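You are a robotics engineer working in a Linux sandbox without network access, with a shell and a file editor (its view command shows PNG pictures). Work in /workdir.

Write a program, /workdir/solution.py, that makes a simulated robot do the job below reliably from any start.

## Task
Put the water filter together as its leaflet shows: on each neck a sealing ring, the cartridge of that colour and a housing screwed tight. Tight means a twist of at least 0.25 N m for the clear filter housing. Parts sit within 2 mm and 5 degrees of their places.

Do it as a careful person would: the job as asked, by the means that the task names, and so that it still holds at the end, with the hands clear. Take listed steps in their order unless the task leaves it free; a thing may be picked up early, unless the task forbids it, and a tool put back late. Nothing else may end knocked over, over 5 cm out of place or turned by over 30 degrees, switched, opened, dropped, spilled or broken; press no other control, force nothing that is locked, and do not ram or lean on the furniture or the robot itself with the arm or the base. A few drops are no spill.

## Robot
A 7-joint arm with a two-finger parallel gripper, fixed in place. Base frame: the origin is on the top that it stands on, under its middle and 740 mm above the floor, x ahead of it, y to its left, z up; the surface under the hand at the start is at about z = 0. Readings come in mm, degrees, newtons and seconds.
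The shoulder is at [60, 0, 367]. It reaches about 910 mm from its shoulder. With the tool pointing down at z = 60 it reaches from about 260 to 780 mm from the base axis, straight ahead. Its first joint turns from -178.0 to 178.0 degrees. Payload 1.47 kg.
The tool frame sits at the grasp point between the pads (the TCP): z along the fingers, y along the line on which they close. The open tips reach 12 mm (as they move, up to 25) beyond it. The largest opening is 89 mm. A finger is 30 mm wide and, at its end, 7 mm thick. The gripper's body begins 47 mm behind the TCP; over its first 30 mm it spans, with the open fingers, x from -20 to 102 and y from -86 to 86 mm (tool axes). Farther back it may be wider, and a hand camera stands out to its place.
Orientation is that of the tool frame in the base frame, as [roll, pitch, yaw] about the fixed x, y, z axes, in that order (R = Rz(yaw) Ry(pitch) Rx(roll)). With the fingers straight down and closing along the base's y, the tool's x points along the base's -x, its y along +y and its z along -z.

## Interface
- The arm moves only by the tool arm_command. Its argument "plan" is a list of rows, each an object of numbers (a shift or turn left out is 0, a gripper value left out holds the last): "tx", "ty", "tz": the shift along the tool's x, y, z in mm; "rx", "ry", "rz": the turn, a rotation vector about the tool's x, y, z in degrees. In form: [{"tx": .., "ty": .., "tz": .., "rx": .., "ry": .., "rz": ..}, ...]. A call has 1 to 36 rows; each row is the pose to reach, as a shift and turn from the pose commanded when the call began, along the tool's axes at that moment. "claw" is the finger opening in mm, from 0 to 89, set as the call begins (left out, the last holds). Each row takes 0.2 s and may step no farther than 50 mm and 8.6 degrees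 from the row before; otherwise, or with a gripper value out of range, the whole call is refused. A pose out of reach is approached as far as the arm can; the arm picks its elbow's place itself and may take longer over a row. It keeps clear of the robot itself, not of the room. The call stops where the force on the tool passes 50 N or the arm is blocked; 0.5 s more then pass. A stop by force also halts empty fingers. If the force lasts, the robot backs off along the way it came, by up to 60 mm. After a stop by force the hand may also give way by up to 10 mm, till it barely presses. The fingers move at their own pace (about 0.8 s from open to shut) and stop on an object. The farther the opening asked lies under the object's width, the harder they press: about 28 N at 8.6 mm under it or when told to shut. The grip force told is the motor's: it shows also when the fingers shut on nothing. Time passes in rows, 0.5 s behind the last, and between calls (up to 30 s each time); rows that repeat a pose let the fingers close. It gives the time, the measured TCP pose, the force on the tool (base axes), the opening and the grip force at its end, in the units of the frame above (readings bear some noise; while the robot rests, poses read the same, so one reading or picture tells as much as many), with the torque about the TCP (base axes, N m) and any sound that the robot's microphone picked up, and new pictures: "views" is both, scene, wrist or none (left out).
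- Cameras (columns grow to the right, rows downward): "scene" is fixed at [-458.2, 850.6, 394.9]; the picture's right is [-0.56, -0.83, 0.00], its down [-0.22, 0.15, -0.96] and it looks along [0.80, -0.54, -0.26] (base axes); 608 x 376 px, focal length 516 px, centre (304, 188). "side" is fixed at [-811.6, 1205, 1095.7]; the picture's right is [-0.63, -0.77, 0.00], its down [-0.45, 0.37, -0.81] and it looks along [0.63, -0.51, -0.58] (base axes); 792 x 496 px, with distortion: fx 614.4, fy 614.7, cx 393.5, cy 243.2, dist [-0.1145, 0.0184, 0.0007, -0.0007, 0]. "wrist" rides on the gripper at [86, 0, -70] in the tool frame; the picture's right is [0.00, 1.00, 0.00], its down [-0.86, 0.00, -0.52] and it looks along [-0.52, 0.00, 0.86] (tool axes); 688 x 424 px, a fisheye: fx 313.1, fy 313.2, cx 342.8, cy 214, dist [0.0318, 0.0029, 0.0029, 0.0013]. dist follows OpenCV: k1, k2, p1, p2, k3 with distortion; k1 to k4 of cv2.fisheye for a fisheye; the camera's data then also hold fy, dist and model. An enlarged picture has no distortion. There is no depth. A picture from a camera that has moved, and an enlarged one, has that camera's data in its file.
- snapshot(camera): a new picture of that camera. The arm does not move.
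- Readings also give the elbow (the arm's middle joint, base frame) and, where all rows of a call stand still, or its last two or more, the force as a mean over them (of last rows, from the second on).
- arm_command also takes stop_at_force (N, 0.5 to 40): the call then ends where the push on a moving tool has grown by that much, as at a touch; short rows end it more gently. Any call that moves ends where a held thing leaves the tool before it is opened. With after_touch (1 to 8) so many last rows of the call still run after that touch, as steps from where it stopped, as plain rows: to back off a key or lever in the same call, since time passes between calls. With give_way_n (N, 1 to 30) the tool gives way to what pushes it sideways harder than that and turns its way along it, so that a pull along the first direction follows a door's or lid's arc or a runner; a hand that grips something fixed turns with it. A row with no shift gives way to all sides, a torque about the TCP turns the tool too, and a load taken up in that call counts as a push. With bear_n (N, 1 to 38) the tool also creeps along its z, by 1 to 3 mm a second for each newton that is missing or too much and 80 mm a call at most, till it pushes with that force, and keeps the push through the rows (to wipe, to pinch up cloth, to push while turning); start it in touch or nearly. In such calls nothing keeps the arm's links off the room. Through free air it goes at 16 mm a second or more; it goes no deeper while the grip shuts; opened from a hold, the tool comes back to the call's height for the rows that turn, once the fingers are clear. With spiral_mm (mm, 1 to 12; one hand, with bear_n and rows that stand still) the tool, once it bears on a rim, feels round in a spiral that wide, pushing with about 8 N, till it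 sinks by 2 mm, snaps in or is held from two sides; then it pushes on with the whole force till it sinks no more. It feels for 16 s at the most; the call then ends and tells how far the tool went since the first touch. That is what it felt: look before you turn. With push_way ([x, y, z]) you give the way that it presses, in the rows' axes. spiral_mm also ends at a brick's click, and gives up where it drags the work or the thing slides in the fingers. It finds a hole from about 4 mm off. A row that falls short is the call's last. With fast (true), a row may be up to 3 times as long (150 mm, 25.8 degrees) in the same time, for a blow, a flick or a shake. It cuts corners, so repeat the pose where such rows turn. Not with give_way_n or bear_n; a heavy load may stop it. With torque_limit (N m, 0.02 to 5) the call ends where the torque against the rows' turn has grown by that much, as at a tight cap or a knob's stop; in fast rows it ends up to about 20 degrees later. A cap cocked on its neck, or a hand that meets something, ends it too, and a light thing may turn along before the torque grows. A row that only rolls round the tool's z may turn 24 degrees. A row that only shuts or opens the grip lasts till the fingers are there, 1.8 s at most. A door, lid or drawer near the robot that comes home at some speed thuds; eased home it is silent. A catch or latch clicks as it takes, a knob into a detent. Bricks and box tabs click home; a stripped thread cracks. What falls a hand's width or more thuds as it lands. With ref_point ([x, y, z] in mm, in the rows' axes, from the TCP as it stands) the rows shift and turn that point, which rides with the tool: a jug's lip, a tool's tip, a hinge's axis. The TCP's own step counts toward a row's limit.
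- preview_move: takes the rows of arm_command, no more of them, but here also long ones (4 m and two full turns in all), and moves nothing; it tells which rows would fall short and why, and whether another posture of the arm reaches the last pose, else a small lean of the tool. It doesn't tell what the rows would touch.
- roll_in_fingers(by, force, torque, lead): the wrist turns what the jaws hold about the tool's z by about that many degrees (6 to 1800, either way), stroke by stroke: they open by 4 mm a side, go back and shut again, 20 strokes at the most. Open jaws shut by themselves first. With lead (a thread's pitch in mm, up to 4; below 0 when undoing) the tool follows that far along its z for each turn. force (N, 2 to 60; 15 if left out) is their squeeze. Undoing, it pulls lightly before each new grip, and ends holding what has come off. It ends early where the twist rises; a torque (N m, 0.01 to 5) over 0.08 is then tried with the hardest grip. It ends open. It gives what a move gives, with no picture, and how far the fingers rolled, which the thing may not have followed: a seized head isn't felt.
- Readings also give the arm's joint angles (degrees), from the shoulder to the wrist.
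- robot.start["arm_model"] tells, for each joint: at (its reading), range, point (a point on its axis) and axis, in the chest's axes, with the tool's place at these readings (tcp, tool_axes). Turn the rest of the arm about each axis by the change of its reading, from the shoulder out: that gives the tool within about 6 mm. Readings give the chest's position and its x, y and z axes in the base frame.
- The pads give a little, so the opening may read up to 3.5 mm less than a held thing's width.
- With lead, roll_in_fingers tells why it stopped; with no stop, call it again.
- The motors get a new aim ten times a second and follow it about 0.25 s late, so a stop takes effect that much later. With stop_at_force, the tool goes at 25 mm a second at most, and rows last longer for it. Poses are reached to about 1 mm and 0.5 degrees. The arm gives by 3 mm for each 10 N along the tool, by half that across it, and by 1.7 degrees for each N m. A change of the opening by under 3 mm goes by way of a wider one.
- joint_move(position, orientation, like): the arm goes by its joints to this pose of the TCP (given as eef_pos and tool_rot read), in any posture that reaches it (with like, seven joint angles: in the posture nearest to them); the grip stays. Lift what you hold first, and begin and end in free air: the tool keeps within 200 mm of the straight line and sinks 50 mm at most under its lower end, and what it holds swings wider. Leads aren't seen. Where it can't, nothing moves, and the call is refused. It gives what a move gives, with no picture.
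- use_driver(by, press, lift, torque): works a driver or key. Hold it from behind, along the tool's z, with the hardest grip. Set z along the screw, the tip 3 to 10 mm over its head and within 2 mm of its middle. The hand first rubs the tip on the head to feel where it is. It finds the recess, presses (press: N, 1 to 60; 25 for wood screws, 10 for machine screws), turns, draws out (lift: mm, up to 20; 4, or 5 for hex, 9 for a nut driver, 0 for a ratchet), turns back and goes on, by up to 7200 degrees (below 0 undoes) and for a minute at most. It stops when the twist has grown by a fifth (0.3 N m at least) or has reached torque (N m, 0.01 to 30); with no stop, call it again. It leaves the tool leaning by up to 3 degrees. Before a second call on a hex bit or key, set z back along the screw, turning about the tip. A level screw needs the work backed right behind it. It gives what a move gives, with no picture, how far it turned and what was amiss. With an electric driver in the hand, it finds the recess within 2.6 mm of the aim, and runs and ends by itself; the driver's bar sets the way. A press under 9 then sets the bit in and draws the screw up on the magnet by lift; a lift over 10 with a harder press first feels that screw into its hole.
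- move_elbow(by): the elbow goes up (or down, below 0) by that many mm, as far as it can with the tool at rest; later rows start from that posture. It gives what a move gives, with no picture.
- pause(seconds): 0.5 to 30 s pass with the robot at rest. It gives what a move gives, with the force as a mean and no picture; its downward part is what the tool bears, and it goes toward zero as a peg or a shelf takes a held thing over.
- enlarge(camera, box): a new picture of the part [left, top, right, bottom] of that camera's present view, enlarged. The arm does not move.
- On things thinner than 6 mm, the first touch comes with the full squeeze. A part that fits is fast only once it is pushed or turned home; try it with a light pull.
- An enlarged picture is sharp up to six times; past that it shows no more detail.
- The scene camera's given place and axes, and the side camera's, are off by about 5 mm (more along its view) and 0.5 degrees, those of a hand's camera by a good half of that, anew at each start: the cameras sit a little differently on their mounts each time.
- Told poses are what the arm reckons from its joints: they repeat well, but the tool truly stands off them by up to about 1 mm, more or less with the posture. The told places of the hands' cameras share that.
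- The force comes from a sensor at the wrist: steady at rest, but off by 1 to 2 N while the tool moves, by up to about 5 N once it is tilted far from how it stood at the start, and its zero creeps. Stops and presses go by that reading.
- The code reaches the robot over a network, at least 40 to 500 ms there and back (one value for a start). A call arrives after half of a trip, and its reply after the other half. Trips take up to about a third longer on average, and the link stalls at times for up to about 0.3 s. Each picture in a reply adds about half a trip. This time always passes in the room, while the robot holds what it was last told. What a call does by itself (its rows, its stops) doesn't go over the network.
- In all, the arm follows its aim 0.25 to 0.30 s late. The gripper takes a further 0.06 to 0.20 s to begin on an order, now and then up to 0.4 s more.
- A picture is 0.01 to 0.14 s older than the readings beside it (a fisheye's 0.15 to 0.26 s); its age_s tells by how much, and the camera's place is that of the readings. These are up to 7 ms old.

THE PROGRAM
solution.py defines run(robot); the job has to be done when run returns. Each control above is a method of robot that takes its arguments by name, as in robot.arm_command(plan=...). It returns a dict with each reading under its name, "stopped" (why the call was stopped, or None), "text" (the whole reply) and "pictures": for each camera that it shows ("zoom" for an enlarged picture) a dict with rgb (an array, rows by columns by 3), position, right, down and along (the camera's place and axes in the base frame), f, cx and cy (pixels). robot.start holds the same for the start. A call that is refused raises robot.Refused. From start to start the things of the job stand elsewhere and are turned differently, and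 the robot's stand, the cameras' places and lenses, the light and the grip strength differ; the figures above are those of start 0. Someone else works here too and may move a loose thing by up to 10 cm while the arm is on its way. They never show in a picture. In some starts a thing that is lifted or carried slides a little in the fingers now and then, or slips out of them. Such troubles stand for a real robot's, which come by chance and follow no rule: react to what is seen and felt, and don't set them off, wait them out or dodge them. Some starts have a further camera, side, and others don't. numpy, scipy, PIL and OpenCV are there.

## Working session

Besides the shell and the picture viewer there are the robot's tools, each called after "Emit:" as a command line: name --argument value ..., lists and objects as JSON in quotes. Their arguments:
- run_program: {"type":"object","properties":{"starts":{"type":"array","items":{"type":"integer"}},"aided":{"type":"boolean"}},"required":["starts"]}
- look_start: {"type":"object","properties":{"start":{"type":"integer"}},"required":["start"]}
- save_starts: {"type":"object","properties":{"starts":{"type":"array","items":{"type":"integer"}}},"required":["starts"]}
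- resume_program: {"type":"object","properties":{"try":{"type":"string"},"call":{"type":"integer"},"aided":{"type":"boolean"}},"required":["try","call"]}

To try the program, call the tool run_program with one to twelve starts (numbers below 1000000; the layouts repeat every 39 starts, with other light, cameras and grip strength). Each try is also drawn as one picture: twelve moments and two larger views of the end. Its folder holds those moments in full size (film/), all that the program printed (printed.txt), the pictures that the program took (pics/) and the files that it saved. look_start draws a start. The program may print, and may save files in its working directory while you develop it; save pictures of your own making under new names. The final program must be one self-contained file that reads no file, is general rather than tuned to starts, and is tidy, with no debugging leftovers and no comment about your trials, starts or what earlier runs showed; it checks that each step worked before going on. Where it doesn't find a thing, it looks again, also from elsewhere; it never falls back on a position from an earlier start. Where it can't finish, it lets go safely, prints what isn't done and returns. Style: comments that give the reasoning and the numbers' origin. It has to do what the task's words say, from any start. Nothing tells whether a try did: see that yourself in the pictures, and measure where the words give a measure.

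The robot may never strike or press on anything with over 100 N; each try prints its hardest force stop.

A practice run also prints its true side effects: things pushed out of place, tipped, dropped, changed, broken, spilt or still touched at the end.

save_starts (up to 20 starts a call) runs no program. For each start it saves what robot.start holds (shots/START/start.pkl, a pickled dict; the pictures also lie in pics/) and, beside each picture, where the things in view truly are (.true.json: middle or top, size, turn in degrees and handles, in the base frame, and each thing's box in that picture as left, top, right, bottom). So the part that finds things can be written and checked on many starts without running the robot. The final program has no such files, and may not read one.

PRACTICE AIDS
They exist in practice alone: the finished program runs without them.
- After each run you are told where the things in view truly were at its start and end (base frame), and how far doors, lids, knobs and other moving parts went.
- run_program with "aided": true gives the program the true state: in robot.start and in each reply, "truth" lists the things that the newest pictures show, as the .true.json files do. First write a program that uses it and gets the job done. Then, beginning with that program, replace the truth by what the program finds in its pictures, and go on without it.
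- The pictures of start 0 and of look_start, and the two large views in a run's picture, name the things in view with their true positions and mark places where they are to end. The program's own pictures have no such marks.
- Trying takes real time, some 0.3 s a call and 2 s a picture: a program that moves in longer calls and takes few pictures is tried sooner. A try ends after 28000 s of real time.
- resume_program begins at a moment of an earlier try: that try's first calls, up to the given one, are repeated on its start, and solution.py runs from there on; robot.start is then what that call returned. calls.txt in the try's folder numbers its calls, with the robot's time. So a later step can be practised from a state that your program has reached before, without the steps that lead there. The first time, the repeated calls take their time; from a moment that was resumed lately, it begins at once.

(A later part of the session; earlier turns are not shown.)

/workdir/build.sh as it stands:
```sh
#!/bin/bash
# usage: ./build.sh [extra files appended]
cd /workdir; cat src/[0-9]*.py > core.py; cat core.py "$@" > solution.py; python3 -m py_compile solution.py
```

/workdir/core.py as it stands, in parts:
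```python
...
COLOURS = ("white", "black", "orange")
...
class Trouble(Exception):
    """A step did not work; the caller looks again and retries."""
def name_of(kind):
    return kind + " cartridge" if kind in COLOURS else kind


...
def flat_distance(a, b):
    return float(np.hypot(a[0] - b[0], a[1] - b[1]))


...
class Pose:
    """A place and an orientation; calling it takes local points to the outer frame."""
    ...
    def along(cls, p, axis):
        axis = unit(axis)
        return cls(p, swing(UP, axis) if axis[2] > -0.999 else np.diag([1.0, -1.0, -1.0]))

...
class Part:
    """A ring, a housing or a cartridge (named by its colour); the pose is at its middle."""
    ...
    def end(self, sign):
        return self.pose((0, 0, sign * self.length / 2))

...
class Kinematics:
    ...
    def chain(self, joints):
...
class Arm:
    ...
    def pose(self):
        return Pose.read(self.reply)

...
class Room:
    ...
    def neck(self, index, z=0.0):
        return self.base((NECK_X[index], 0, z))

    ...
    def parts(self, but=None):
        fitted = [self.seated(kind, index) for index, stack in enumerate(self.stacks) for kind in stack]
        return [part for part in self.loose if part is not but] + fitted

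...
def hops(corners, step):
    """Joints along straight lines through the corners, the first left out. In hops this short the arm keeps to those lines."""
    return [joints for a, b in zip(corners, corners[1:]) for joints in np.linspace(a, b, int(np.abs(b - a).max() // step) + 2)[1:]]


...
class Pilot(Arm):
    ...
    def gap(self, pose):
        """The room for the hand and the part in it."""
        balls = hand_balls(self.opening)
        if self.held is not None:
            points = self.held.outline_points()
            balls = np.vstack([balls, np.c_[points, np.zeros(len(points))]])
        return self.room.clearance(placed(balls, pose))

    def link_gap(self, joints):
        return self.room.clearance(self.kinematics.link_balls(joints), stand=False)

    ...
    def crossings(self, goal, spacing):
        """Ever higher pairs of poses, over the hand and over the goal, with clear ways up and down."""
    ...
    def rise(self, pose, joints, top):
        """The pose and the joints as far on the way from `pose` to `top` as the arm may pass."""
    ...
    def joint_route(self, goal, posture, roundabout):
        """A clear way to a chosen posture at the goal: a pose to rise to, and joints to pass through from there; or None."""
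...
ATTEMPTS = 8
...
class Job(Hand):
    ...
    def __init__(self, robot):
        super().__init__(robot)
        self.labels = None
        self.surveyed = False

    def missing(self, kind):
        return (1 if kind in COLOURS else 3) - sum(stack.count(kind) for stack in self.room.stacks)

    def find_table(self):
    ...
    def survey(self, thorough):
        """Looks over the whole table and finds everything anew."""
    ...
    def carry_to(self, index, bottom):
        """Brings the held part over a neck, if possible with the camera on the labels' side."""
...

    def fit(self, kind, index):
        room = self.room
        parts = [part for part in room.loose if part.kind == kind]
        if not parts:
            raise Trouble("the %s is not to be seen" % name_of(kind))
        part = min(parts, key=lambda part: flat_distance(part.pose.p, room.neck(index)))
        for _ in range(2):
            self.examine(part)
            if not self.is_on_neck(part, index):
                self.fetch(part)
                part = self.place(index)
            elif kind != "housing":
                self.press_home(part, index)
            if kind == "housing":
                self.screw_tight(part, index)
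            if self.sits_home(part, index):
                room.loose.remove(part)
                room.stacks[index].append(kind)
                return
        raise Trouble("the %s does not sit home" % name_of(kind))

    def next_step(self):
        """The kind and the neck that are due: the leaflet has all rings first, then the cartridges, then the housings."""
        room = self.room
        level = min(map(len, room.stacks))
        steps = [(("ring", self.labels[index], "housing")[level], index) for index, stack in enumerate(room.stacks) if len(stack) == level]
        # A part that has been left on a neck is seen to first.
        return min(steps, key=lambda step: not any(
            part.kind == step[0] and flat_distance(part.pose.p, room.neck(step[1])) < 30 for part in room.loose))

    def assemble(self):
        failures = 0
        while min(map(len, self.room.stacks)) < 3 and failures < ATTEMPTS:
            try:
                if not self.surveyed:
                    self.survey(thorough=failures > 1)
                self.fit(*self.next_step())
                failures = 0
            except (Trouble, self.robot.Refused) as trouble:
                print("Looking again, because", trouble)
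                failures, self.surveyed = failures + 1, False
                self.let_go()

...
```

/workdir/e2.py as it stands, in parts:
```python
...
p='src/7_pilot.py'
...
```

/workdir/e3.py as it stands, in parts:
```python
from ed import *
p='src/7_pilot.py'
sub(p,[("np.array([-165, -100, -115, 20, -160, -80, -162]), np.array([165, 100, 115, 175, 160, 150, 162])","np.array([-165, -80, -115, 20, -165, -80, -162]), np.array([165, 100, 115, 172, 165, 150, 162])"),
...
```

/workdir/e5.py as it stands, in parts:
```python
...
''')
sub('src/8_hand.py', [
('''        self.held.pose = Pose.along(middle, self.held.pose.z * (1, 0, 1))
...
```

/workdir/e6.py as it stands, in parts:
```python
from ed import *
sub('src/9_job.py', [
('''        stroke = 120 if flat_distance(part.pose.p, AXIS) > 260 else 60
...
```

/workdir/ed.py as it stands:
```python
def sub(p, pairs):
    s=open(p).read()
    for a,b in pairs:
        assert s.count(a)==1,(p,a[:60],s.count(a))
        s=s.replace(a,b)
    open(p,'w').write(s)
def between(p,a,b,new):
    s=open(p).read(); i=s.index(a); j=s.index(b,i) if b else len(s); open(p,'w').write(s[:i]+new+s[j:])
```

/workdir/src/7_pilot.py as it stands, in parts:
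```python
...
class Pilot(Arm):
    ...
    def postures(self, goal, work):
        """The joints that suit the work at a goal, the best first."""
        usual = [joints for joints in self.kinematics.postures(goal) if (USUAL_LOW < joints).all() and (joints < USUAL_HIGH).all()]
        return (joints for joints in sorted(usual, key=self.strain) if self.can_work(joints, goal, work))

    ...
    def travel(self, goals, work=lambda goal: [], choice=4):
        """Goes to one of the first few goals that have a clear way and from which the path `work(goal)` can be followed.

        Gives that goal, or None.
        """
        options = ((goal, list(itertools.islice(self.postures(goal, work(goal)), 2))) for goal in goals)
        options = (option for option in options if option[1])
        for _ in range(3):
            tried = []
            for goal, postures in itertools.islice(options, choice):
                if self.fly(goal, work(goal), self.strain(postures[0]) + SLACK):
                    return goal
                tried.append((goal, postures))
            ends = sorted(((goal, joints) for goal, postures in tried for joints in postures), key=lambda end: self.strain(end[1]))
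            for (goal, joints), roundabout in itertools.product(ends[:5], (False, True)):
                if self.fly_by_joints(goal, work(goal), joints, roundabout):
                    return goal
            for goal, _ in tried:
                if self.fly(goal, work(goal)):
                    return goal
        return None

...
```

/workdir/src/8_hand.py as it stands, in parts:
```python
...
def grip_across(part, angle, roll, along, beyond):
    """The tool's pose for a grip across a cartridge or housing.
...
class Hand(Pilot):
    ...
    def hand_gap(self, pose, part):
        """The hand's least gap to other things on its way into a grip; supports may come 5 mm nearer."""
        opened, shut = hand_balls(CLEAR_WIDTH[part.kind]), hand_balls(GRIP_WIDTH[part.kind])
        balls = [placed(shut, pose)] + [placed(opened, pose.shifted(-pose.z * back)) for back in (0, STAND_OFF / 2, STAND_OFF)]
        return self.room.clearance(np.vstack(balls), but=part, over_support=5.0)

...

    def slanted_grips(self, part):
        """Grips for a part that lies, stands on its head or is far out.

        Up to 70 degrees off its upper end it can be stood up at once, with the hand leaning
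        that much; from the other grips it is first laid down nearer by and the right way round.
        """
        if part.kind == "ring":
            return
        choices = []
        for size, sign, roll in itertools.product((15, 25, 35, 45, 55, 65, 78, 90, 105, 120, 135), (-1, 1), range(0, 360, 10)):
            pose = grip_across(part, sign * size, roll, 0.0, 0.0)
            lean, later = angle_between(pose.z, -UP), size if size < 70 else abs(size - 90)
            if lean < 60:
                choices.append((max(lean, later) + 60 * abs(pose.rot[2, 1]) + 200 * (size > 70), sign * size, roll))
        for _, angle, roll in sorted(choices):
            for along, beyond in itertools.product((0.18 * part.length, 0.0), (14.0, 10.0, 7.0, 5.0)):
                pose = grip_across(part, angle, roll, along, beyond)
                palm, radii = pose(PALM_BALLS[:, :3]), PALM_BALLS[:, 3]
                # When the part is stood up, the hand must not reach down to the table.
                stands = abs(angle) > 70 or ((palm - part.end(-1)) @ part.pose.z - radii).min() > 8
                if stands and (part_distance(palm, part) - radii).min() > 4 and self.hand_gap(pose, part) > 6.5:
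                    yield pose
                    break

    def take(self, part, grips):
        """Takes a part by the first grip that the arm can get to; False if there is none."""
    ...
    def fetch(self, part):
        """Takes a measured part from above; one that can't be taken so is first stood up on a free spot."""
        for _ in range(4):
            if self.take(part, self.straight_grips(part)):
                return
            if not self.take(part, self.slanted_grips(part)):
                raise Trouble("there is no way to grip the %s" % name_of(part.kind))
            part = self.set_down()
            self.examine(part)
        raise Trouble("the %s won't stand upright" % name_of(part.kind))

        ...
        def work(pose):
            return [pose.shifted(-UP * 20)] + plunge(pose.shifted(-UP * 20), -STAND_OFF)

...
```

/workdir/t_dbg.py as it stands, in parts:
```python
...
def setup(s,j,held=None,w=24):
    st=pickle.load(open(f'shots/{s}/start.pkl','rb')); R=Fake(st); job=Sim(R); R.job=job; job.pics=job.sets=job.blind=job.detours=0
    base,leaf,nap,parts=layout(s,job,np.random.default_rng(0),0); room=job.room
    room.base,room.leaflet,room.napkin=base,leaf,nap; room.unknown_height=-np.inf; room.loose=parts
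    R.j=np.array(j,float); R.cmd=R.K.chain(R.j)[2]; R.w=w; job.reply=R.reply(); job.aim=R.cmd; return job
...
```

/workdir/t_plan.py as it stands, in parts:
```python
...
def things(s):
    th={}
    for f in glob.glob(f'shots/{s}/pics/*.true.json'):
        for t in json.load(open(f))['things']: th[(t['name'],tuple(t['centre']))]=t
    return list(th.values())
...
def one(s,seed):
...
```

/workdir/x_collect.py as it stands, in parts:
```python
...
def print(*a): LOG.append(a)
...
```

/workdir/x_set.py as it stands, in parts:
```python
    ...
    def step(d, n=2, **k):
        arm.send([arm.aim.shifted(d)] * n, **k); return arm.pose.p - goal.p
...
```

View /workdir/m.png

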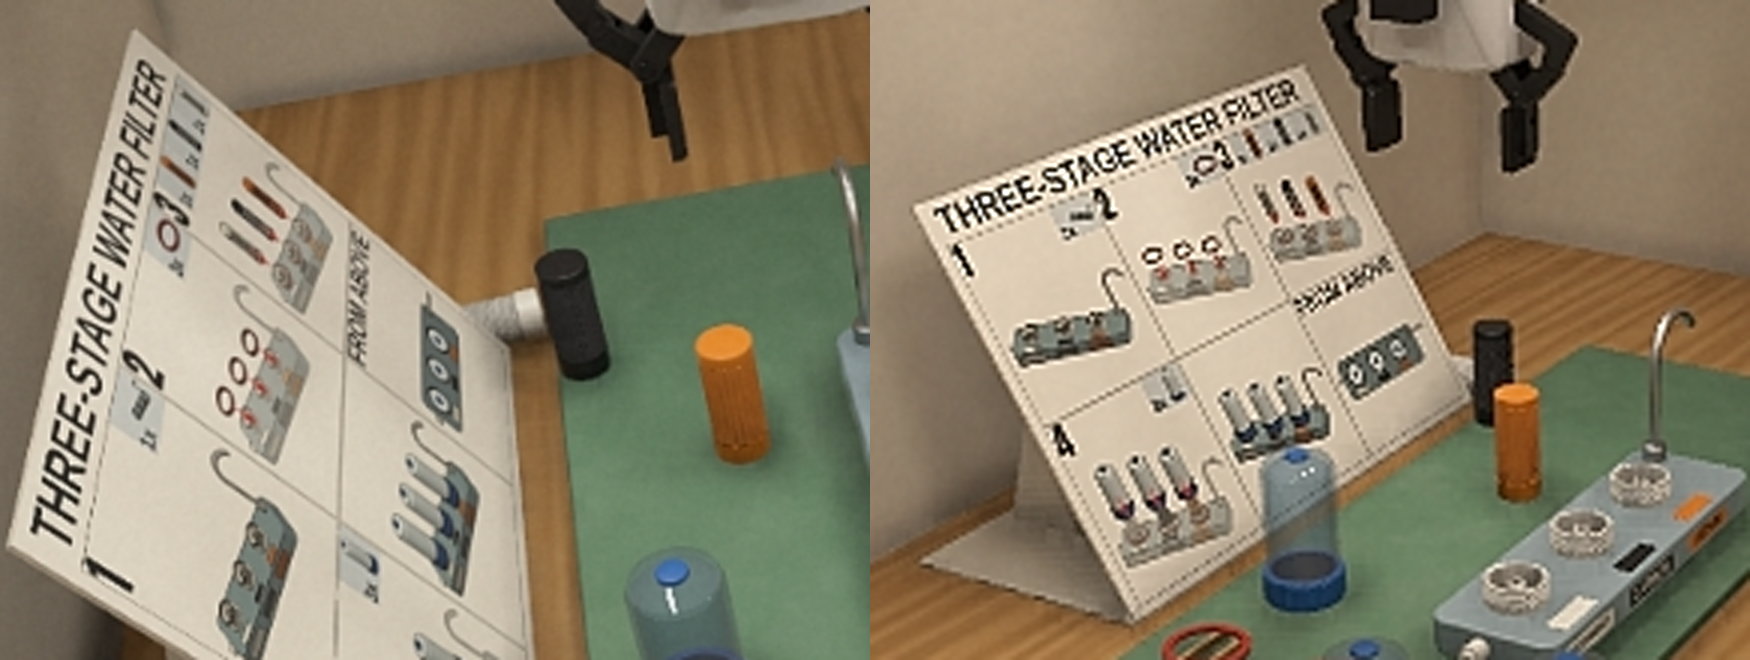

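```bash
cd /workdir && export OMP_NUM_THREADS=1 OPENBLAS_NUM_THREADS=1 && cat > t_x.py <<'EOF'
from t_dbg import *
job=setup(21,[62,-17,-99,167,-60,20,-4],w=48.4); K=job.kinematics; room=job.room
room.stacks=[['ring','white','housing'],['ring','black'],['ring','orange']]
hs=[p for p in room.loose if p.kind=='housing']
h=min(hs,key=lambda p:flat_distance(p.pose.p,job.aim.p)); room.loose=[p for p in hs if p is not h and p.pose.p[1]<-400]
job.held=Part('housing',Pose.along((0,0,36.5),(0,0,-1)))
of=job.fly_by_joints
def f(goal,work,posture,rb):
    t=time.time(); r=job.joint_route(goal,posture,rb); print(goal.p,posture,rb,r is not None,'%.1f'%(time.time()-t), len(list(job.crossings(goal,40))))
    if r is None and not rb:
        for tops in job.crossings(goal,80):
            (first, up), (last, down) = job.rise(job.aim, job.joints, tops[0]), job.rise(goal, posture, tops[1])
            S=hops([up,down],4); P=[K.chain(j)[2] for j in S]
            print('   ',first.p[2].round(),last.p[2].round(),up,down,'gap',round(min(job.gap(p) for p in P)),'link',round(min(job.link_gap(j) for j in S)),'z',round(min(p.p[2] for p in P)))
    return False
job.fly_by_joints=f
try: job.carry_to(1,134)
except Trouble as e: print(e)
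EOF
timeout 200 python3 t_x.py | head -40
```

```text
[  30. -219.  222.] [ 161.  -67.   67.  155. -120.  -78.  -26.] False False 0.4 8
    88.0 222.0 [ 62. -17. -99. 167. -60.  20.  -4.] [ 161.  -67.   67.  155. -120.  -78.  -26.] gap -57 link -21 z 98
    168.0 222.0 [ 28. -41. -59. 168. -49.  48. -11.] [ 161.  -67.   67.  155. -120.  -78.  -26.] gap -63 link -29 z 186
    248.0 248.0 [ 26. -54. -45. 162. -39.  68. -13.] [ 161.  -68.   63.  153. -124.  -82.  -24.] gap -61 link -29 z 248
    328.0 328.0 [ 27. -58. -36. 152. -31.  82. -14.] [ 160.  -66.   52.  143. -134.  -91.  -22.] gap -52 link -15 z 328
[  30. -219.  222.] [ 161.  -67.   67.  155. -120.  -78.  -26.] True False 1.4 8
[  30. -219.  222.] [ 161.  -67.   67.  155. -120.  -78.  -41.] False False 0.4 8
    88.0 222.0 [ 62. -17. -99. 167. -60.  20.  -4.] [ 161.  -67.   67.  155. -120.  -78.  -41.] gap -57 link -21 z 98
    168.0 222.0 [ 28. -41. -59. 168. -49.  48. -11.] [ 161.  -67.   67.  155. -120.  -78.  -41.] gap -63 link -29 z 186
    248.0 248.0 [ 26. -54. -45. 162. -39.  68. -13.] [ 161.  -68.   63.  153. -124.  -82.  -39.] gap -61 link -29 z 248
    328.0 328.0 [ 27. -58. -36. 152. -31.  82. -14.] [ 160.  -66.   52.  143. -134.  -91.  -37.] gap -52 link -15 z 328
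[  30. -219.  222.] [ 161.  -67.   67.  155. -120.  -78.  -41.] True False 1.4 8
[  30. -219.  222.] [ 161.  -67.   67.  155. -120.  -78.  -56.] False False 0.4 8
    88.0 222.0 [ 62. -17. -99. 167. -60.  20.  -4.] [ 161.  -67.   67.  155. -120.  -78.  -56.] gap -57 link -21 z 98
    168.0 222.0 [ 28. -41. -59. 168. -49.  48. -11.] [ 161.  -67.   67.  155. -120.  -78.  -56.] gap -62 link -29 z 186
    248.0 248.0 [ 26. -54. -45. 162. -39.  68. -13.] [ 161.  -68.   63.  153. -124.  -82.  -54.] gap -61 link -29 z 248
    328.0 328.0 [ 27. -58. -36. 152. -31.  82. -14.] [ 160.  -66.   52.  143. -134.  -91.  -52.] gap -52 link -16 z 328
[  30. -219.  222.] [ 161.  -67.   67.  155. -120.  -78.  -56.] True False 1.4 8
[  30. -219.  222.] [ 161.  -67.   67.  155. -120.  -78.  -71.] False False 0.4 8
    88.0 222.0 [ 62. -17. -99. 167. -60.  20.  -4.] [ 161.  -67.   67.  155. -120.  -78.  -71.] gap -57 link -21 z 98
    168.0 222.0 [ 28. -41. -59. 168. -49.  48. -11.] [ 161.  -67.   67.  155. -120.  -78.  -71.] gap -62 link -29 z 186
    248.0 248.0 [ 26. -54. -45. 162. -39.  68. -13.] [ 161.  -68.   63.  153. -124.  -82.  -70.] gap -61 link -29 z 248
    328.0 328.0 [ 27. -58. -36. 152. -31.  82. -14.] [ 160.  -66.   52.  143. -134.  -91.  -67.] gap -52 link -16 z 328
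[  30. -219.  222.] [ 161.  -67.   67.  155. -120.  -78.  -71.] True False 1.4 8
[  30. -219.  222.] [ 161.  -67.   67.  155. -120.  -78.  -86.] False False 0.4 8
    88.0 222.0 [ 62. -17. -99. 167. -60.  20.  -4.] [ 161.  -67.   67.  155. -120.  -78.  -86.] gap -57 link -21 z 98
    168.0 222.0 [ 28. -41. -59. 168. -49.  48. -11.] [ 161.  -67.   67.  155. -120.  -78.  -86.] gap -62 link -29 z 186
    248.0 248.0 [ 26. -54. -45. 162. -39.  68. -13.] [ 161.  -68.   63.  153. -124.  -82.  -85.] gap -61 link -29 z 248
    328.0 328.0 [ 27. -58. -36. 152. -31.  82. -14.] [ 160.  -66.   52.  143. -134.  -91.  -82.] gap -52 link -16 z 328
[  30. -219.  222.] [ 161.  -67.   67.  155. -120.  -78.  -86.] True False 1.6 8
[  30. -219.  222.] [ 161.  -67.   67.  155. -120.  -78.  -11.] False False 0.3 8
    88.0 222.0 [ 62. -17. -99. 167. -60.  20.  -4.] [ 161.  -67.   67.  155. -120.  -78.  -11.] gap -57 link -21 z 98
    168.0 222.0 [ 28. -41. -59. 168. -49.  48. -11.] [ 161.  -67.   67.  155. -120.  -78.  -11.] gap -63 link -29 z 186
    248.0 248.0 [ 26. -54. -45. 162. -39.  68. -13.] [ 161.  -68.   63.  153. -124.  -82.   -9.] gap -61 link -29 z 248
    328.0 328.0 [ 27. -58. -36. 152. -31.  82. -14.] [ 160.  -66.   52.  143. -134.  -91.   -7.] gap -52 link -15 z 328
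[  30. -219.  222.] [ 161.  -67.   67.  155. -120.  -78.  -11.] True False 1.4 8
[  30. -219.  222.] [ 161.  -67.   67.  155. -120.  -78.    4.] False False 0.4 8
    88.0 222.0 [ 62. -17. -99. 167. -60.  20.  -4.] [ 161.  -67.   67.  155. -120.  -78.    4.] gap -57 link -21 z 98
    168.0 222.0 [ 28. -41. -59. 168. -49.  48. -11.] [ 161.  -67.   67.  155. -120.  -78.    4.] gap -63 link -29 z 186
    248.0 248.0 [ 26. -54. -45. 162. -39.  68. -13.] [ 161.  -68.   63.  153. -124.  -82.    6.] gap -61 link -29 z 248Exception ignored on flushing sys.stdout:
BrokenPipeError: [Errno 32] Broken pipe
```

```bash
cd /workdir && cat > e7.py <<'EOF'
from ed import *
sub('src/7_pilot.py', [
('''list(itertools.islice(self.postures(goal, work(goal)), 2))) for goal in goals)''', '''list(itertools.islice(self.postures(goal, work(goal)), 3))) for goal in goals)'''),
('''            for (goal, joints), roundabout in itertools.product(ends[:5], (False, True)):
''', '''            # Postures of one kind tend to be blocked alike, so no more than two of a kind are tried.
            ends = [end for rank, end in enumerate(ends) if sum(np.abs(end[1] - other)[:6].max() < 25 for _, other in ends[:rank]) < 2]
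            for (goal, joints), roundabout in itertools.product(ends[:6], (False, True)):
'''),
])
sub('src/8_hand.py', [
('''    def slanted_grips(self, part):
        """Grips for a part that lies, stands on its head or is far out.
''', '''    def slanted_grips(self, part, margin):
        """Grips for a part that lies, stands on its head or is far out; they keep `margin` from other things.
'''),
('''            for along, beyond in itertools.product((0.18 * part.length, 0.0), (14.0, 10.0, 7.0, 5.0)):
                pose = grip_across(part, angle, roll, along, beyond)
''', '''            # Where the middle is hemmed in, an end will do, but not a housing's collar.
            shares = (0.18, 0.0, 0.38) + (-0.38,) * (abs(angle) > 70 and part.kind in COLOURS)
            for share, beyond in itertools.product(shares, (14.0, 10.0, 7.0, 5.0)):
                pose = grip_across(part, angle, roll, share * part.length, beyond)
'''),
('''and self.hand_gap(pose, part) > 6.5:
                    yield pose''', '''and self.hand_gap(pose, part) > margin:
                    yield pose'''),
('''            if not self.take(part, self.slanted_grips(part)):
''', '''            if not any(self.take(part, self.slanted_grips(part, margin)) for margin in (6.5, 2.0)):
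'''),
])
EOF
python3 e7.py && grep -n "def hand_gap" -A6 src/8_hand.py
```

```text
66:    def hand_gap(self, pose, part):
67-        """The hand's least gap to other things on its way into a grip; supports may come 5 mm nearer."""
68-        opened, shut = hand_balls(CLEAR_WIDTH[part.kind]), hand_balls(GRIP_WIDTH[part.kind])
69-        balls = [placed(shut, pose)] + [placed(opened, pose.shifted(-pose.z * back)) for back in (0, STAND_OFF / 2, STAND_OFF)]
70-        return self.room.clearance(np.vstack(balls), but=part, over_support=5.0)
71-
72-    def ring_grips(self, ring):
```

```bash
cd /workdir && cat > e8.py <<'EOF'
from ed import *
sub('src/8_hand.py', [
('''    def hand_gap(self, pose, part):
        """The hand's least gap to other things on its way into a grip; supports may come 5 mm nearer."""''',
'''    def hand_gap(self, pose, part, over_support=5.0):
        """The hand's least gap to other things on its way into a grip; supports may come `over_support` nearer."""'''),
('but=part, over_support=5.0)', 'but=part, over_support=over_support)'),
('self.hand_gap(pose, part) > margin:', 'self.hand_gap(pose, part, margin - 1.5) > margin:'),
])
sub('src/9_job.py', [
('''        self.surveyed = False

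    def missing''', '''        self.surveyed = False
        # How many attempts have failed since a part was last fitted.
        self.failures = 0

    def missing'''),
('''        parts = [part for part in room.loose if part.kind == kind]
        if not parts:
            raise Trouble("the %s is not to be seen" % name_of(kind))
        part = min(parts, key=lambda part: flat_distance(part.pose.p, room.neck(index)))
''', '''        parts = sorted((part for part in room.loose if part.kind == kind), key=lambda part: flat_distance(part.pose.p, room.neck(index)))
        if not parts:
            raise Trouble("the %s is not to be seen" % name_of(kind))
        part = parts[0 if self.left_at(kind, index) else self.failures // 2 % len(parts)]
'''),
('''    def fit(self, kind, index):
        room = self.room
''', '''    def left_at(self, kind, index):
        return any(part.kind == kind and flat_distance(part.pose.p, self.room.neck(index)) < 30 for part in self.room.loose)

    def fit(self, kind, index):
        """Fits the nearest part of a kind on a neck; after two failures it takes another one."""
        room = self.room
'''),
('''        # A part that has been left on a neck is seen to first.
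        return min(steps, key=lambda step: not any(
            part.kind == step[0] and flat_distance(part.pose.p, room.neck(step[1])) < 30 for part in room.loose))
''', '''        # A part that has been left at a neck is seen to first. After two failures another neck has its turn, which may make room.
        steps.sort(key=lambda step: not self.left_at(*step))
        return steps[self.failures // 2 % len(steps)]
'''),
('''        failures = 0
        while min(map(len, self.room.stacks)) < 3 and failures < ATTEMPTS:
            try:
                if not self.surveyed:
                    self.survey(thorough=failures > 1)
                self.fit(*self.next_step())
                failures = 0
            except (Trouble, self.robot.Refused) as trouble:
                print("Looking again, because", trouble)
                failures, self.surveyed = failures + 1, False
''', '''        while min(map(len, self.room.stacks)) < 3 and self.failures < ATTEMPTS:
            try:
                if not self.surveyed:
                    self.survey(thorough=self.failures > 1)
                self.fit(*self.next_step())
                self.failures = 0
            # The last three are what a fit to a hopeless picture raises.
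            except (Trouble, self.robot.Refused, ValueError, IndexError, cv2.error) as trouble:
                print("Looking again, because", trouble)
                self.failures, self.surveyed = self.failures + 1, False
'''),
])
EOF
python3 e8.py && ./build.sh && cp core.py t_plan.py off/ && export OMP_NUM_THREADS=1 OPENBLAS_NUM_THREADS=1 && cd off && (timeout 500 python3 t_plan.py 21 > ../p1.txt 2>&1 & (timeout 250 python3 t_plan.py -v 20 | grep -A8 "fit white" ; timeout 250 python3 t_plan.py -f -v 20 | grep -A12 "fit white") > ../p2.txt 2>&1; wait); cat ../p1.txt ../p2.txt | cut -c1-200
```

```text
21 0 t1011 calls 319 pics 47 sets 0 blind 0 detours 19 hops 66/30 ref 15/0 lev 31 jump 23 short 0 cpu 67 
fit white 0
     travel take None hops 0 [-46.  30. -46. 120.  32.  47.  -8.] 0.0s
     travel take [  53. -463.   82.] hops 4 [-68.  37. -27. 112.  29.  55. 149.] 4.1s
   took white [  66. -474.   16.] angle 105 [-69.  42. -24. 114.  33.  49. 147.]
   set white [ -25. -504.   16.] [ 0. 57.  0.] [-71.  43. -31. 105.  23.  55. 156.]
     travel take None hops 0 [-94.  27.  -5. 113.   2.  45. -16.] 0.0s
   took white [ -25. -504.   16.] angle -35 [-149.   75.   37.  140.  -11.  -65.  -52.]
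     travel set_down [ -39. -494.   91.] hops 4 [ -63.   37.  -33.  143.   -1.  -25. -144.] 2.4s
   set white [ -45. -504.   40.] [ 0.  0. 57.] [ -56.   32.  -37.  149.    2.  -25. -146.]
fit white 0
     travel take None hops 0 [-46.  30. -46. 120.  32.  47.  -8.] 0.0s
     travel take [  53. -459.   83.] hops 4 [-92.  31.  -2. 117.  13.  46. 160.] 3.9s
   took white [  66. -474.   16.] angle -78 [-92.  37.  -1. 118.  14.  39. 160.]
   set white [ -25. -504.   16.] [15. 55.  0.] [-107.   31.    6.  125.  -18.   12.   19.]
     travel take None hops 0 [-126.   19.   27.  135.  -62.   20.  -94.] 0.0s
     travel take [ -11. -453.   71.] hops 3 [-94.  35.  -1. 150.   9. -40.   2.] 1.2s
   took white [ -25. -504.   16.] angle -55 [-95.  45.  -1. 141.   8. -41.   3.]
   set white [ -45. -504.   40.] [ 0.  0. 57.] [ -26.   73.  -54.  152.    4.  -50. -104.]
   took white [ -45. -504.   40.] angle 0 [-69.  40. -33. 115.  37.  35.  20.]
fit black 1
   took black [ 124. -411.   52.] angle 0 [-62.  21. -17. 139.  17.  21.  33.]
fit orange 2
```

```bash
cd /workdir && ./build.sh dev_log.py && cp core.py t_plan.py off/ && cd off && export OMP_NUM_THREADS=1 OPENBLAS_NUM_THREADS=1 && (nohup sh -c 'python3 t_plan.py -f 4 5 6 9 14 16 17 23 24 26 28 29 31 32 33 13; python3 t_plan.py $(seq 0 19)' > ../p1.txt 2>&1 &) ; (nohup sh -c 'python3 t_plan.py $(seq 22 38); python3 t_plan.py -r 2 $(seq 0 38)' > ../p2.txt 2>&1 &)
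```

```text
(no output)
```

Emit:
run_program --starts '[59]'

```text
start 59: the program ran to its end; ended at 970 s after 460 calls; force stops 1, the hardest at 50 N; side effects: none; picture: runs/032_start59/film.png
truly, at the start (base frame, mm): red sealing ring middle [530.0, -184.0, 22.0], turned 0.0 degrees; white filter cartridge middle [66.0, -474.0, 16.0], turned 5.0 degrees; red sealing ring middle [530.0, -279.0, 22.0], turned 0.0 degrees; black filter cartridge middle [124.0, -411.0, 52.0], turned 123.0 degrees; red sealing ring middle [530.0, -374.0, 22.0], turned 0.0 degrees; orange filter cartridge middle [231.0, -326.0, 52.0], turned -75.0 degrees; clear filter housing middle [558.0, -101.0, 51.0], turned 120.0 degrees; clear filter housing middle [429.0, -373.0, 63.0], turned 0.0 degrees; clear filter housing middle [615.0, -193.0, 63.0], turned 5.0 degrees; filter base middle [300.0, -213.0, 79.0], turned 180.0 degrees; green parts board middle [315.0, -279.0, 10.0], turned 180.0 degrees
truly, at the end (base frame, mm): red sealing ring middle [414.0, -218.0, 42.0], turned 1.0 degrees; white filter cartridge middle [415.0, -218.0, 80.0], turned -53.0 degrees; red sealing ring middle [331.0, -219.0, 42.0], turned 180.0 degrees; black filter cartridge middle [330.0, -218.0, 80.0], turned -21.0 degrees; red sealing ring middle [245.0, -219.0, 42.0], turned -119.0 degrees; orange filter cartridge middle [245.0, -219.0, 80.0], turned 122.0 degrees; clear filter housing middle [330.0, -219.0, 95.0], turned -103.0 degrees; clear filter housing middle [415.0, -218.0, 95.0], turned 176.0 degrees; clear filter housing middle [245.0, -219.0, 95.0], turned 151.0 degrees; filter base middle [300.0, -213.0, 79.0], turned -180.0 degrees; green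 parts board middle [315.0, -279.0, 10.0], turned 180.0 degrees; filter leaflet middle [295.0, -554.0, 133.0], turned 180.0 degrees
Looking again, because there is no way to grip the white cartridge
The filter is put together.
```

```bash
cd /workdir; cat res.py; python3 res.py 032 | head -40; grep -n "STOP\|SOUND\|!" runs/032_start59/log.txt | cut -c1-220; cat p1.txt p2.txt | cut -c1-260
```

```text
"""summary of runs: python3 res.py 018 [...]"""
import sys,glob,re
for n in sys.argv[1:]:
    for d in sorted(glob.glob('runs/%s*'%n)):
        try: L=open(d+'/log.txt').read().splitlines()
        except OSError: print(d,'no log'); continue
        print(d,L[-1][:15],'OK' if L[-1].count('housing')==3 else 'FAIL '+L[-1][15:], 'set_downs',sum('>set_down' in l for l in L),'press',sum('>press_home' in l for l in L),'surveys',sum('>survey' in l for l in L))
        last=None
        for l in L:
            m=re.search(r'!(\w+) (.*)',l)
            if m and m.group(2)!=last: print('    ',l[:15],m.group(0)[:150])
            last=m.group(2) if m else None
            if 'SOUND' in l or 'STOP' in l or 'Traceback' in l: print('    ',l[:170])
runs/032_start59  450   970 1595 OK set_downs 2 press 1 surveys 2
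      144   207  348 !fit Trouble('there is no way to grip the white cartridge')
187: 144   207  348 !fit Trouble('there is no way to grip the white cartridge')
4 0 t854 calls 267 pics 59 sets 3 blind 0 detours 10 hops 34/15 ref 1/0 lev 23 jump 29 short 0 cpu 49  J7x18
5 0 t719 calls 214 pics 59 sets 3 blind 0 detours 4 hops 12/6 ref 0/0 lev 28 jump 12 short 0 cpu 30 
6 0 t1040 calls 336 pics 51 sets 1 blind 0 detours 20 hops 72/37 ref 10/0 lev 30 jump 11 short 0 cpu 83 
9 0 t695 calls 201 pics 55 sets 2 blind 0 detours 3 hops 6/2 ref 0/0 lev 30 jump 11 short 0 cpu 30 
14 0 t717 calls 219 pics 55 sets 2 blind 0 detours 5 hops 15/3 ref 10/0 lev 26 jump 12 short 0 cpu 37 
16 0 t1069 calls 356 pics 51 sets 1 blind 0 detours 23 hops 87/42 ref 16/2 lev 13 jump 14 short 0 cpu 90 
17 0 t693 calls 203 pics 55 sets 2 blind 0 detours 4 hops 10/0 ref 0/0 lev 27 jump 12 short 0 cpu 29 
23 0 t699 calls 211 pics 55 sets 2 blind 0 detours 6 hops 19/11 ref 0/0 lev 29 jump 12 short 0 cpu 32 
24 0 t935 calls 297 pics 51 sets 1 blind 0 detours 16 hops 55/25 ref 1/0 lev 30 jump 11 short 0 cpu 81 
26 0 t1100 calls 363 pics 59 sets 3 blind 0 detours 22 hops 75/38 ref 8/1 lev 28 jump 12 short 0 cpu 83  J7x18
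28 0 t672 calls 200 pics 51 sets 1 blind 0 detours 5 hops 15/7 ref 4/0 lev 29 jump 11 short 0 cpu 32 
29 0 t1078 calls 345 pics 55 sets 2 blind 0 detours 20 hops 70/32 ref 15/0 lev 27 jump 14 short 0 cpu 76  J7x18
31 0 t769 calls 238 pics 63 sets 4 blind 0 detours 5 hops 17/9 ref 16/0 lev 23 jump 12 short 0 cpu 30 
32 0 t1038 calls 329 pics 51 sets 1 blind 0 detours 19 hops 66/33 ref 17/1 lev 28 jump 15 short 0 cpu 79 
33 0 t684 calls 210 pics 51 sets 1 blind 0 detours 7 hops 21/8 ref 21/1 lev 30 jump 12 short 0 cpu 29 
13 0 t1072 calls 361 pics 51 sets 1 blind 0 detours 24 hops 90/41 ref 19/1 lev 26 jump 14 short 0 cpu 85 
0 0 t675 calls 211 pics 47 sets 0 blind 0 detours 7 hops 25/11 ref 8/1 lev 11 jump 17 short 0 cpu 41  J7x2
1 0 t911 calls 285 pics 51 sets 1 blind 0 detours 14 hops 51/23 ref 7/0 lev 29 jump 16 short 0 cpu 55 
2 0 t1046 calls 348 pics 47 sets 0 blind 0 detours 22 hops 91/39 ref 17/2 lev 12 jump 20 short 0 cpu 65  J7x54
3 0 t636 calls 183 pics 47 sets 0 blind 0 detours 4 hops 12/6 ref 2/0 lev 33 jump 14 short 0 cpu 24 
4 0 t860 calls 265 pics 59 sets 3 blind 0 detours 10 hops 33/16 ref 0/0 lev 25 jump 29 short 0 cpu 41  J7x18
5 0 t556 calls 175 pics 49 sets 1 blind 0 detours 3 hops 8/6 ref 0/0 lev 31 jump 12 short 0 cpu 28  FAIL[housing 2: there is no way to grip the housing (array([ 752., -460.,   25.]), array([ 48., -31.,   0.]), 831)]
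6 0 t1069 calls 338 pics 55 sets 2 blind 0 detours 18 hops 65/33 ref 10/0 lev 29 jump 11 short 0 cpu 70 
7 0 t1054 calls 342 pics 51 sets 1 blind 0 detours 20 hops 78/41 ref 7/0 lev 32 jump 20 short 0 cpu 72 
8 0 t632 calls 190 pics 47 sets 0 blind 0 detours 6 hops 18/6 ref 15/1 lev 32 jump 11 short 0 cpu 25 
9 0 t678 calls 194 pics 51 sets 1 blind 0 detours 3 hops 7/0 ref 1/0 lev 30 jump 11 short 0 cpu 18 
10 0 t667 calls 201 pics 47 sets 0 blind 0 detours 5 hops 16/7 ref 7/1 lev 15 jump 15 short 0 cpu 23 
11 0 t645 calls 190 pics 47 sets 0 blind 0 detours 5 hops 14/3 ref 15/1 lev 30 jump 11 short 0 cpu 22 
12 0 t1029 calls 336 pics 47 sets 0 blind 0 detours 21 hops 81/37 ref 23/1 lev 31 jump 14 short 0 cpu 69  J7x36
13 0 t1088 calls 362 pics 55 sets 2 blind 0 detours 22 hops 82/36 ref 19/1 lev 27 jump 14 short 0 cpu 73 
14 0 t669 calls 199 pics 51 sets 1 blind 0 detours 4 hops 13/3 ref 10/0 lev 31 jump 12 short 0 cpu 30 
15 0 t932 calls 300 pics 51 sets 1 blind 0 detours 18 hops 61/27 ref 10/0 lev 31 jump 14 short 0 cpu 64  J7x6
16 0 t1078 calls 359 pics 51 sets 1 blind 0 detours 23 hops 90/44 ref 16/2 lev 13 jump 14 short 0 cpu 78 
17 0 t663 calls 188 pics 51 sets 1 blind 0 detours 3 hops 7/0 ref 0/0 lev 28 jump 13 short 0 cpu 15 
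22 0 t665 calls 195 pics 51 sets 1 blind 0 detours 5 hops 11/5 ref 19/0 lev 36 jump 12 short 0 cpu 28 
23 0 t748 calls 231 pics 59 sets 3 blind 0 detours 7 hops 21/6 ref 0/0 lev 28 jump 23 short 0 cpu 34 
24 0 t965 calls 313 pics 55 sets 2 blind 0 detours 17 hops 59/27 ref 3/0 lev 26 jump 25 short 0 cpu 69 
25 0 t954 calls 300 pics 55 sets 2 blind 0 detours 15 hops 51/23 ref 19/1 lev 29 jump 12 short 0 cpu 74 
26 0 t1081 calls 354 pics 55 sets 2 blind 0 detours 23 hops 75/34 ref 19/1 lev 29 jump 11 short 0 cpu 95  J7x18
27 0 t1083 calls 342 pics 55 sets 2 blind 0 detours 21 hops 65/32 ref 15/0 lev 27 jump 14 short 0 cpu 79 
28 0 t522 calls 164 pics 45 sets 0 blind 0 detours 4 hops 13/5 ref 4/0 lev 29 jump 11 short 0 cpu 38  FAIL[housing 2: there is no way to grip the housing (array([ 768., -473.,   25.]), array([ 51., -26.,   0.]), 851)]
29 0 t1055 calls 344 pics 51 sets 1 blind 0 detours 21 hops 79/37 ref 13/0 lev 27 jump 14 short 0 cpu 93  J7x18
30 0 t1076 calls 337 pics 55 sets 2 blind 0 detours 19 hops 61/29 ref 13/0 lev 28 jump 13 short 0 cpu 69 
31 0 t740 calls 224 pics 63 sets 4 blind 0 detours 4 hops 10/6 ref 12/0 lev 26 jump 11 short 0 cpu 31 
32 0 t1051 calls 338 pics 51 sets 1 blind 0 detours 21 hops 72/36 ref 24/2 lev 24 jump 16 short 0 cpu 72 
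33 0 t731 calls 227 pics 55 sets 2 blind 0 detours 7 hops 21/8 ref 22/1 lev 27 jump 16 short 0 cpu 31 
34 0 t658 calls 193 pics 51 sets 1 blind 0 detours 5 hops 13/2 ref 5/0 lev 29 jump 11 short 0 cpu 23 
35 0 t688 calls 204 pics 51 sets 1 blind 0 detours 5 hops 14/4 ref 12/0 lev 30 jump 11 short 0 cpu 24 
36 0 t938 calls 301 pics 51 sets 1 blind 0 detours 17 hops 58/31 ref 3/0 lev 24 jump 27 short 0 cpu 63  J7x36
37 0 t645 calls 188 pics 47 sets 0 blind 0 detours 5 hops 12/0 ref 7/0 lev 31 jump 11 short 0 cpu 20 
38 0 t692 calls 209 pics 51 sets 1 blind 0 detours 6 hops 18/4 ref 4/0 lev 32 jump 12 short 0 cpu 25 
0 2 t794 calls 258 pics 63 sets 4 blind 0 detours 8 hops 27/9 ref 16/1 lev 25 jump 12 short 0 cpu 45 
1 2 t1037 calls 343 pics 63 sets 4 blind 0 detours 19 hops 68/31 ref 12/1 lev 14 jump 13 short 0 cpu 69 
2 2 t1123 calls 367 pics 59 sets 3 blind 0 detours 21 hops 80/37 ref 14/0 lev 26 jump 13 short 0 cpu 68  J7x18
3 2 t653 calls 182 pics 51 sets 1 blind 0 detours 2 hops 4/0 ref 2/0 lev 31 jump 13 short 0 cpu 16 
4 2 t833 calls 262 pics 55 sets 2 blind 0 detours 12 hops 39/15 ref 2/0 lev 22 jump 27 short 0 cpu 40  J7x18
5 2 t640 calls 217 pics 61 sets 4 blind 0 detours 7 hops 19/5 ref 6/0 lev 28 jump 12 short 0 cpu 36  FAIL[housing 2: there is no way to grip the housing (array([ 752., -460.,   25.]), array([ 48., -31.,   0.]), 831)]
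6 2 t1169 calls 379 pics 67 sets 5 blind 0 detours 20 hops 71/33 ref 8/0 lev 29 jump 20 short 0 cpu 76 
7 2 t1106 calls 357 pics 59 sets 3 blind 0 detours 20 hops 71/37 ref 4/0 lev 24 jump 12 short 0 cpu 74 
8 2 t673 calls 210 pics 51 sets 1 blind 0 detours 8 hops 25/12 ref 13/1 lev 27 jump 11 short 0 cpu 27 
9 2 t702 calls 211 pics 55 sets 2 blind 0 detours 5 hops 14/4 ref 0/0 lev 32 jump 12 short 0 cpu 19 
10 2 t712 calls 221 pics 55 sets 2 blind 0 detours 6 hops 19/9 ref 7/1 lev 33 jump 12 short 0 cpu 26 
11 2 t681 calls 206 pics 51 sets 1 blind 0 detours 6 hops 18/7 ref 14/1 lev 27 jump 12 short 0 cpu 24 
12 2 t1052 calls 335 pics 51 sets 1 blind 0 detours 18 hops 72/35 ref 27/1 lev 31 jump 16 short 0 cpu 65  J7x36
13 2 t1224 calls 411 pics 71 sets 6 blind 0 detours 23 hops 86/41 ref 17/1 lev 27 jump 24 short 0 cpu 91 
14 2 t716 calls 220 pics 55 sets 2 blind 0 detours 7 hops 22/7 ref 10/0 lev 24 jump 12 short 0 cpu 29 
15 2 t917 calls 293 pics 51 sets 1 blind 0 detours 17 hops 55/26 ref 11/0 lev 30 jump 23 short 0 cpu 62  J7x6
16 2 t1127 calls 377 pics 59 sets 3 blind 0 detours 24 hops 86/44 ref 16/1 lev 31 jump 12 short 0 cpu 80 
```

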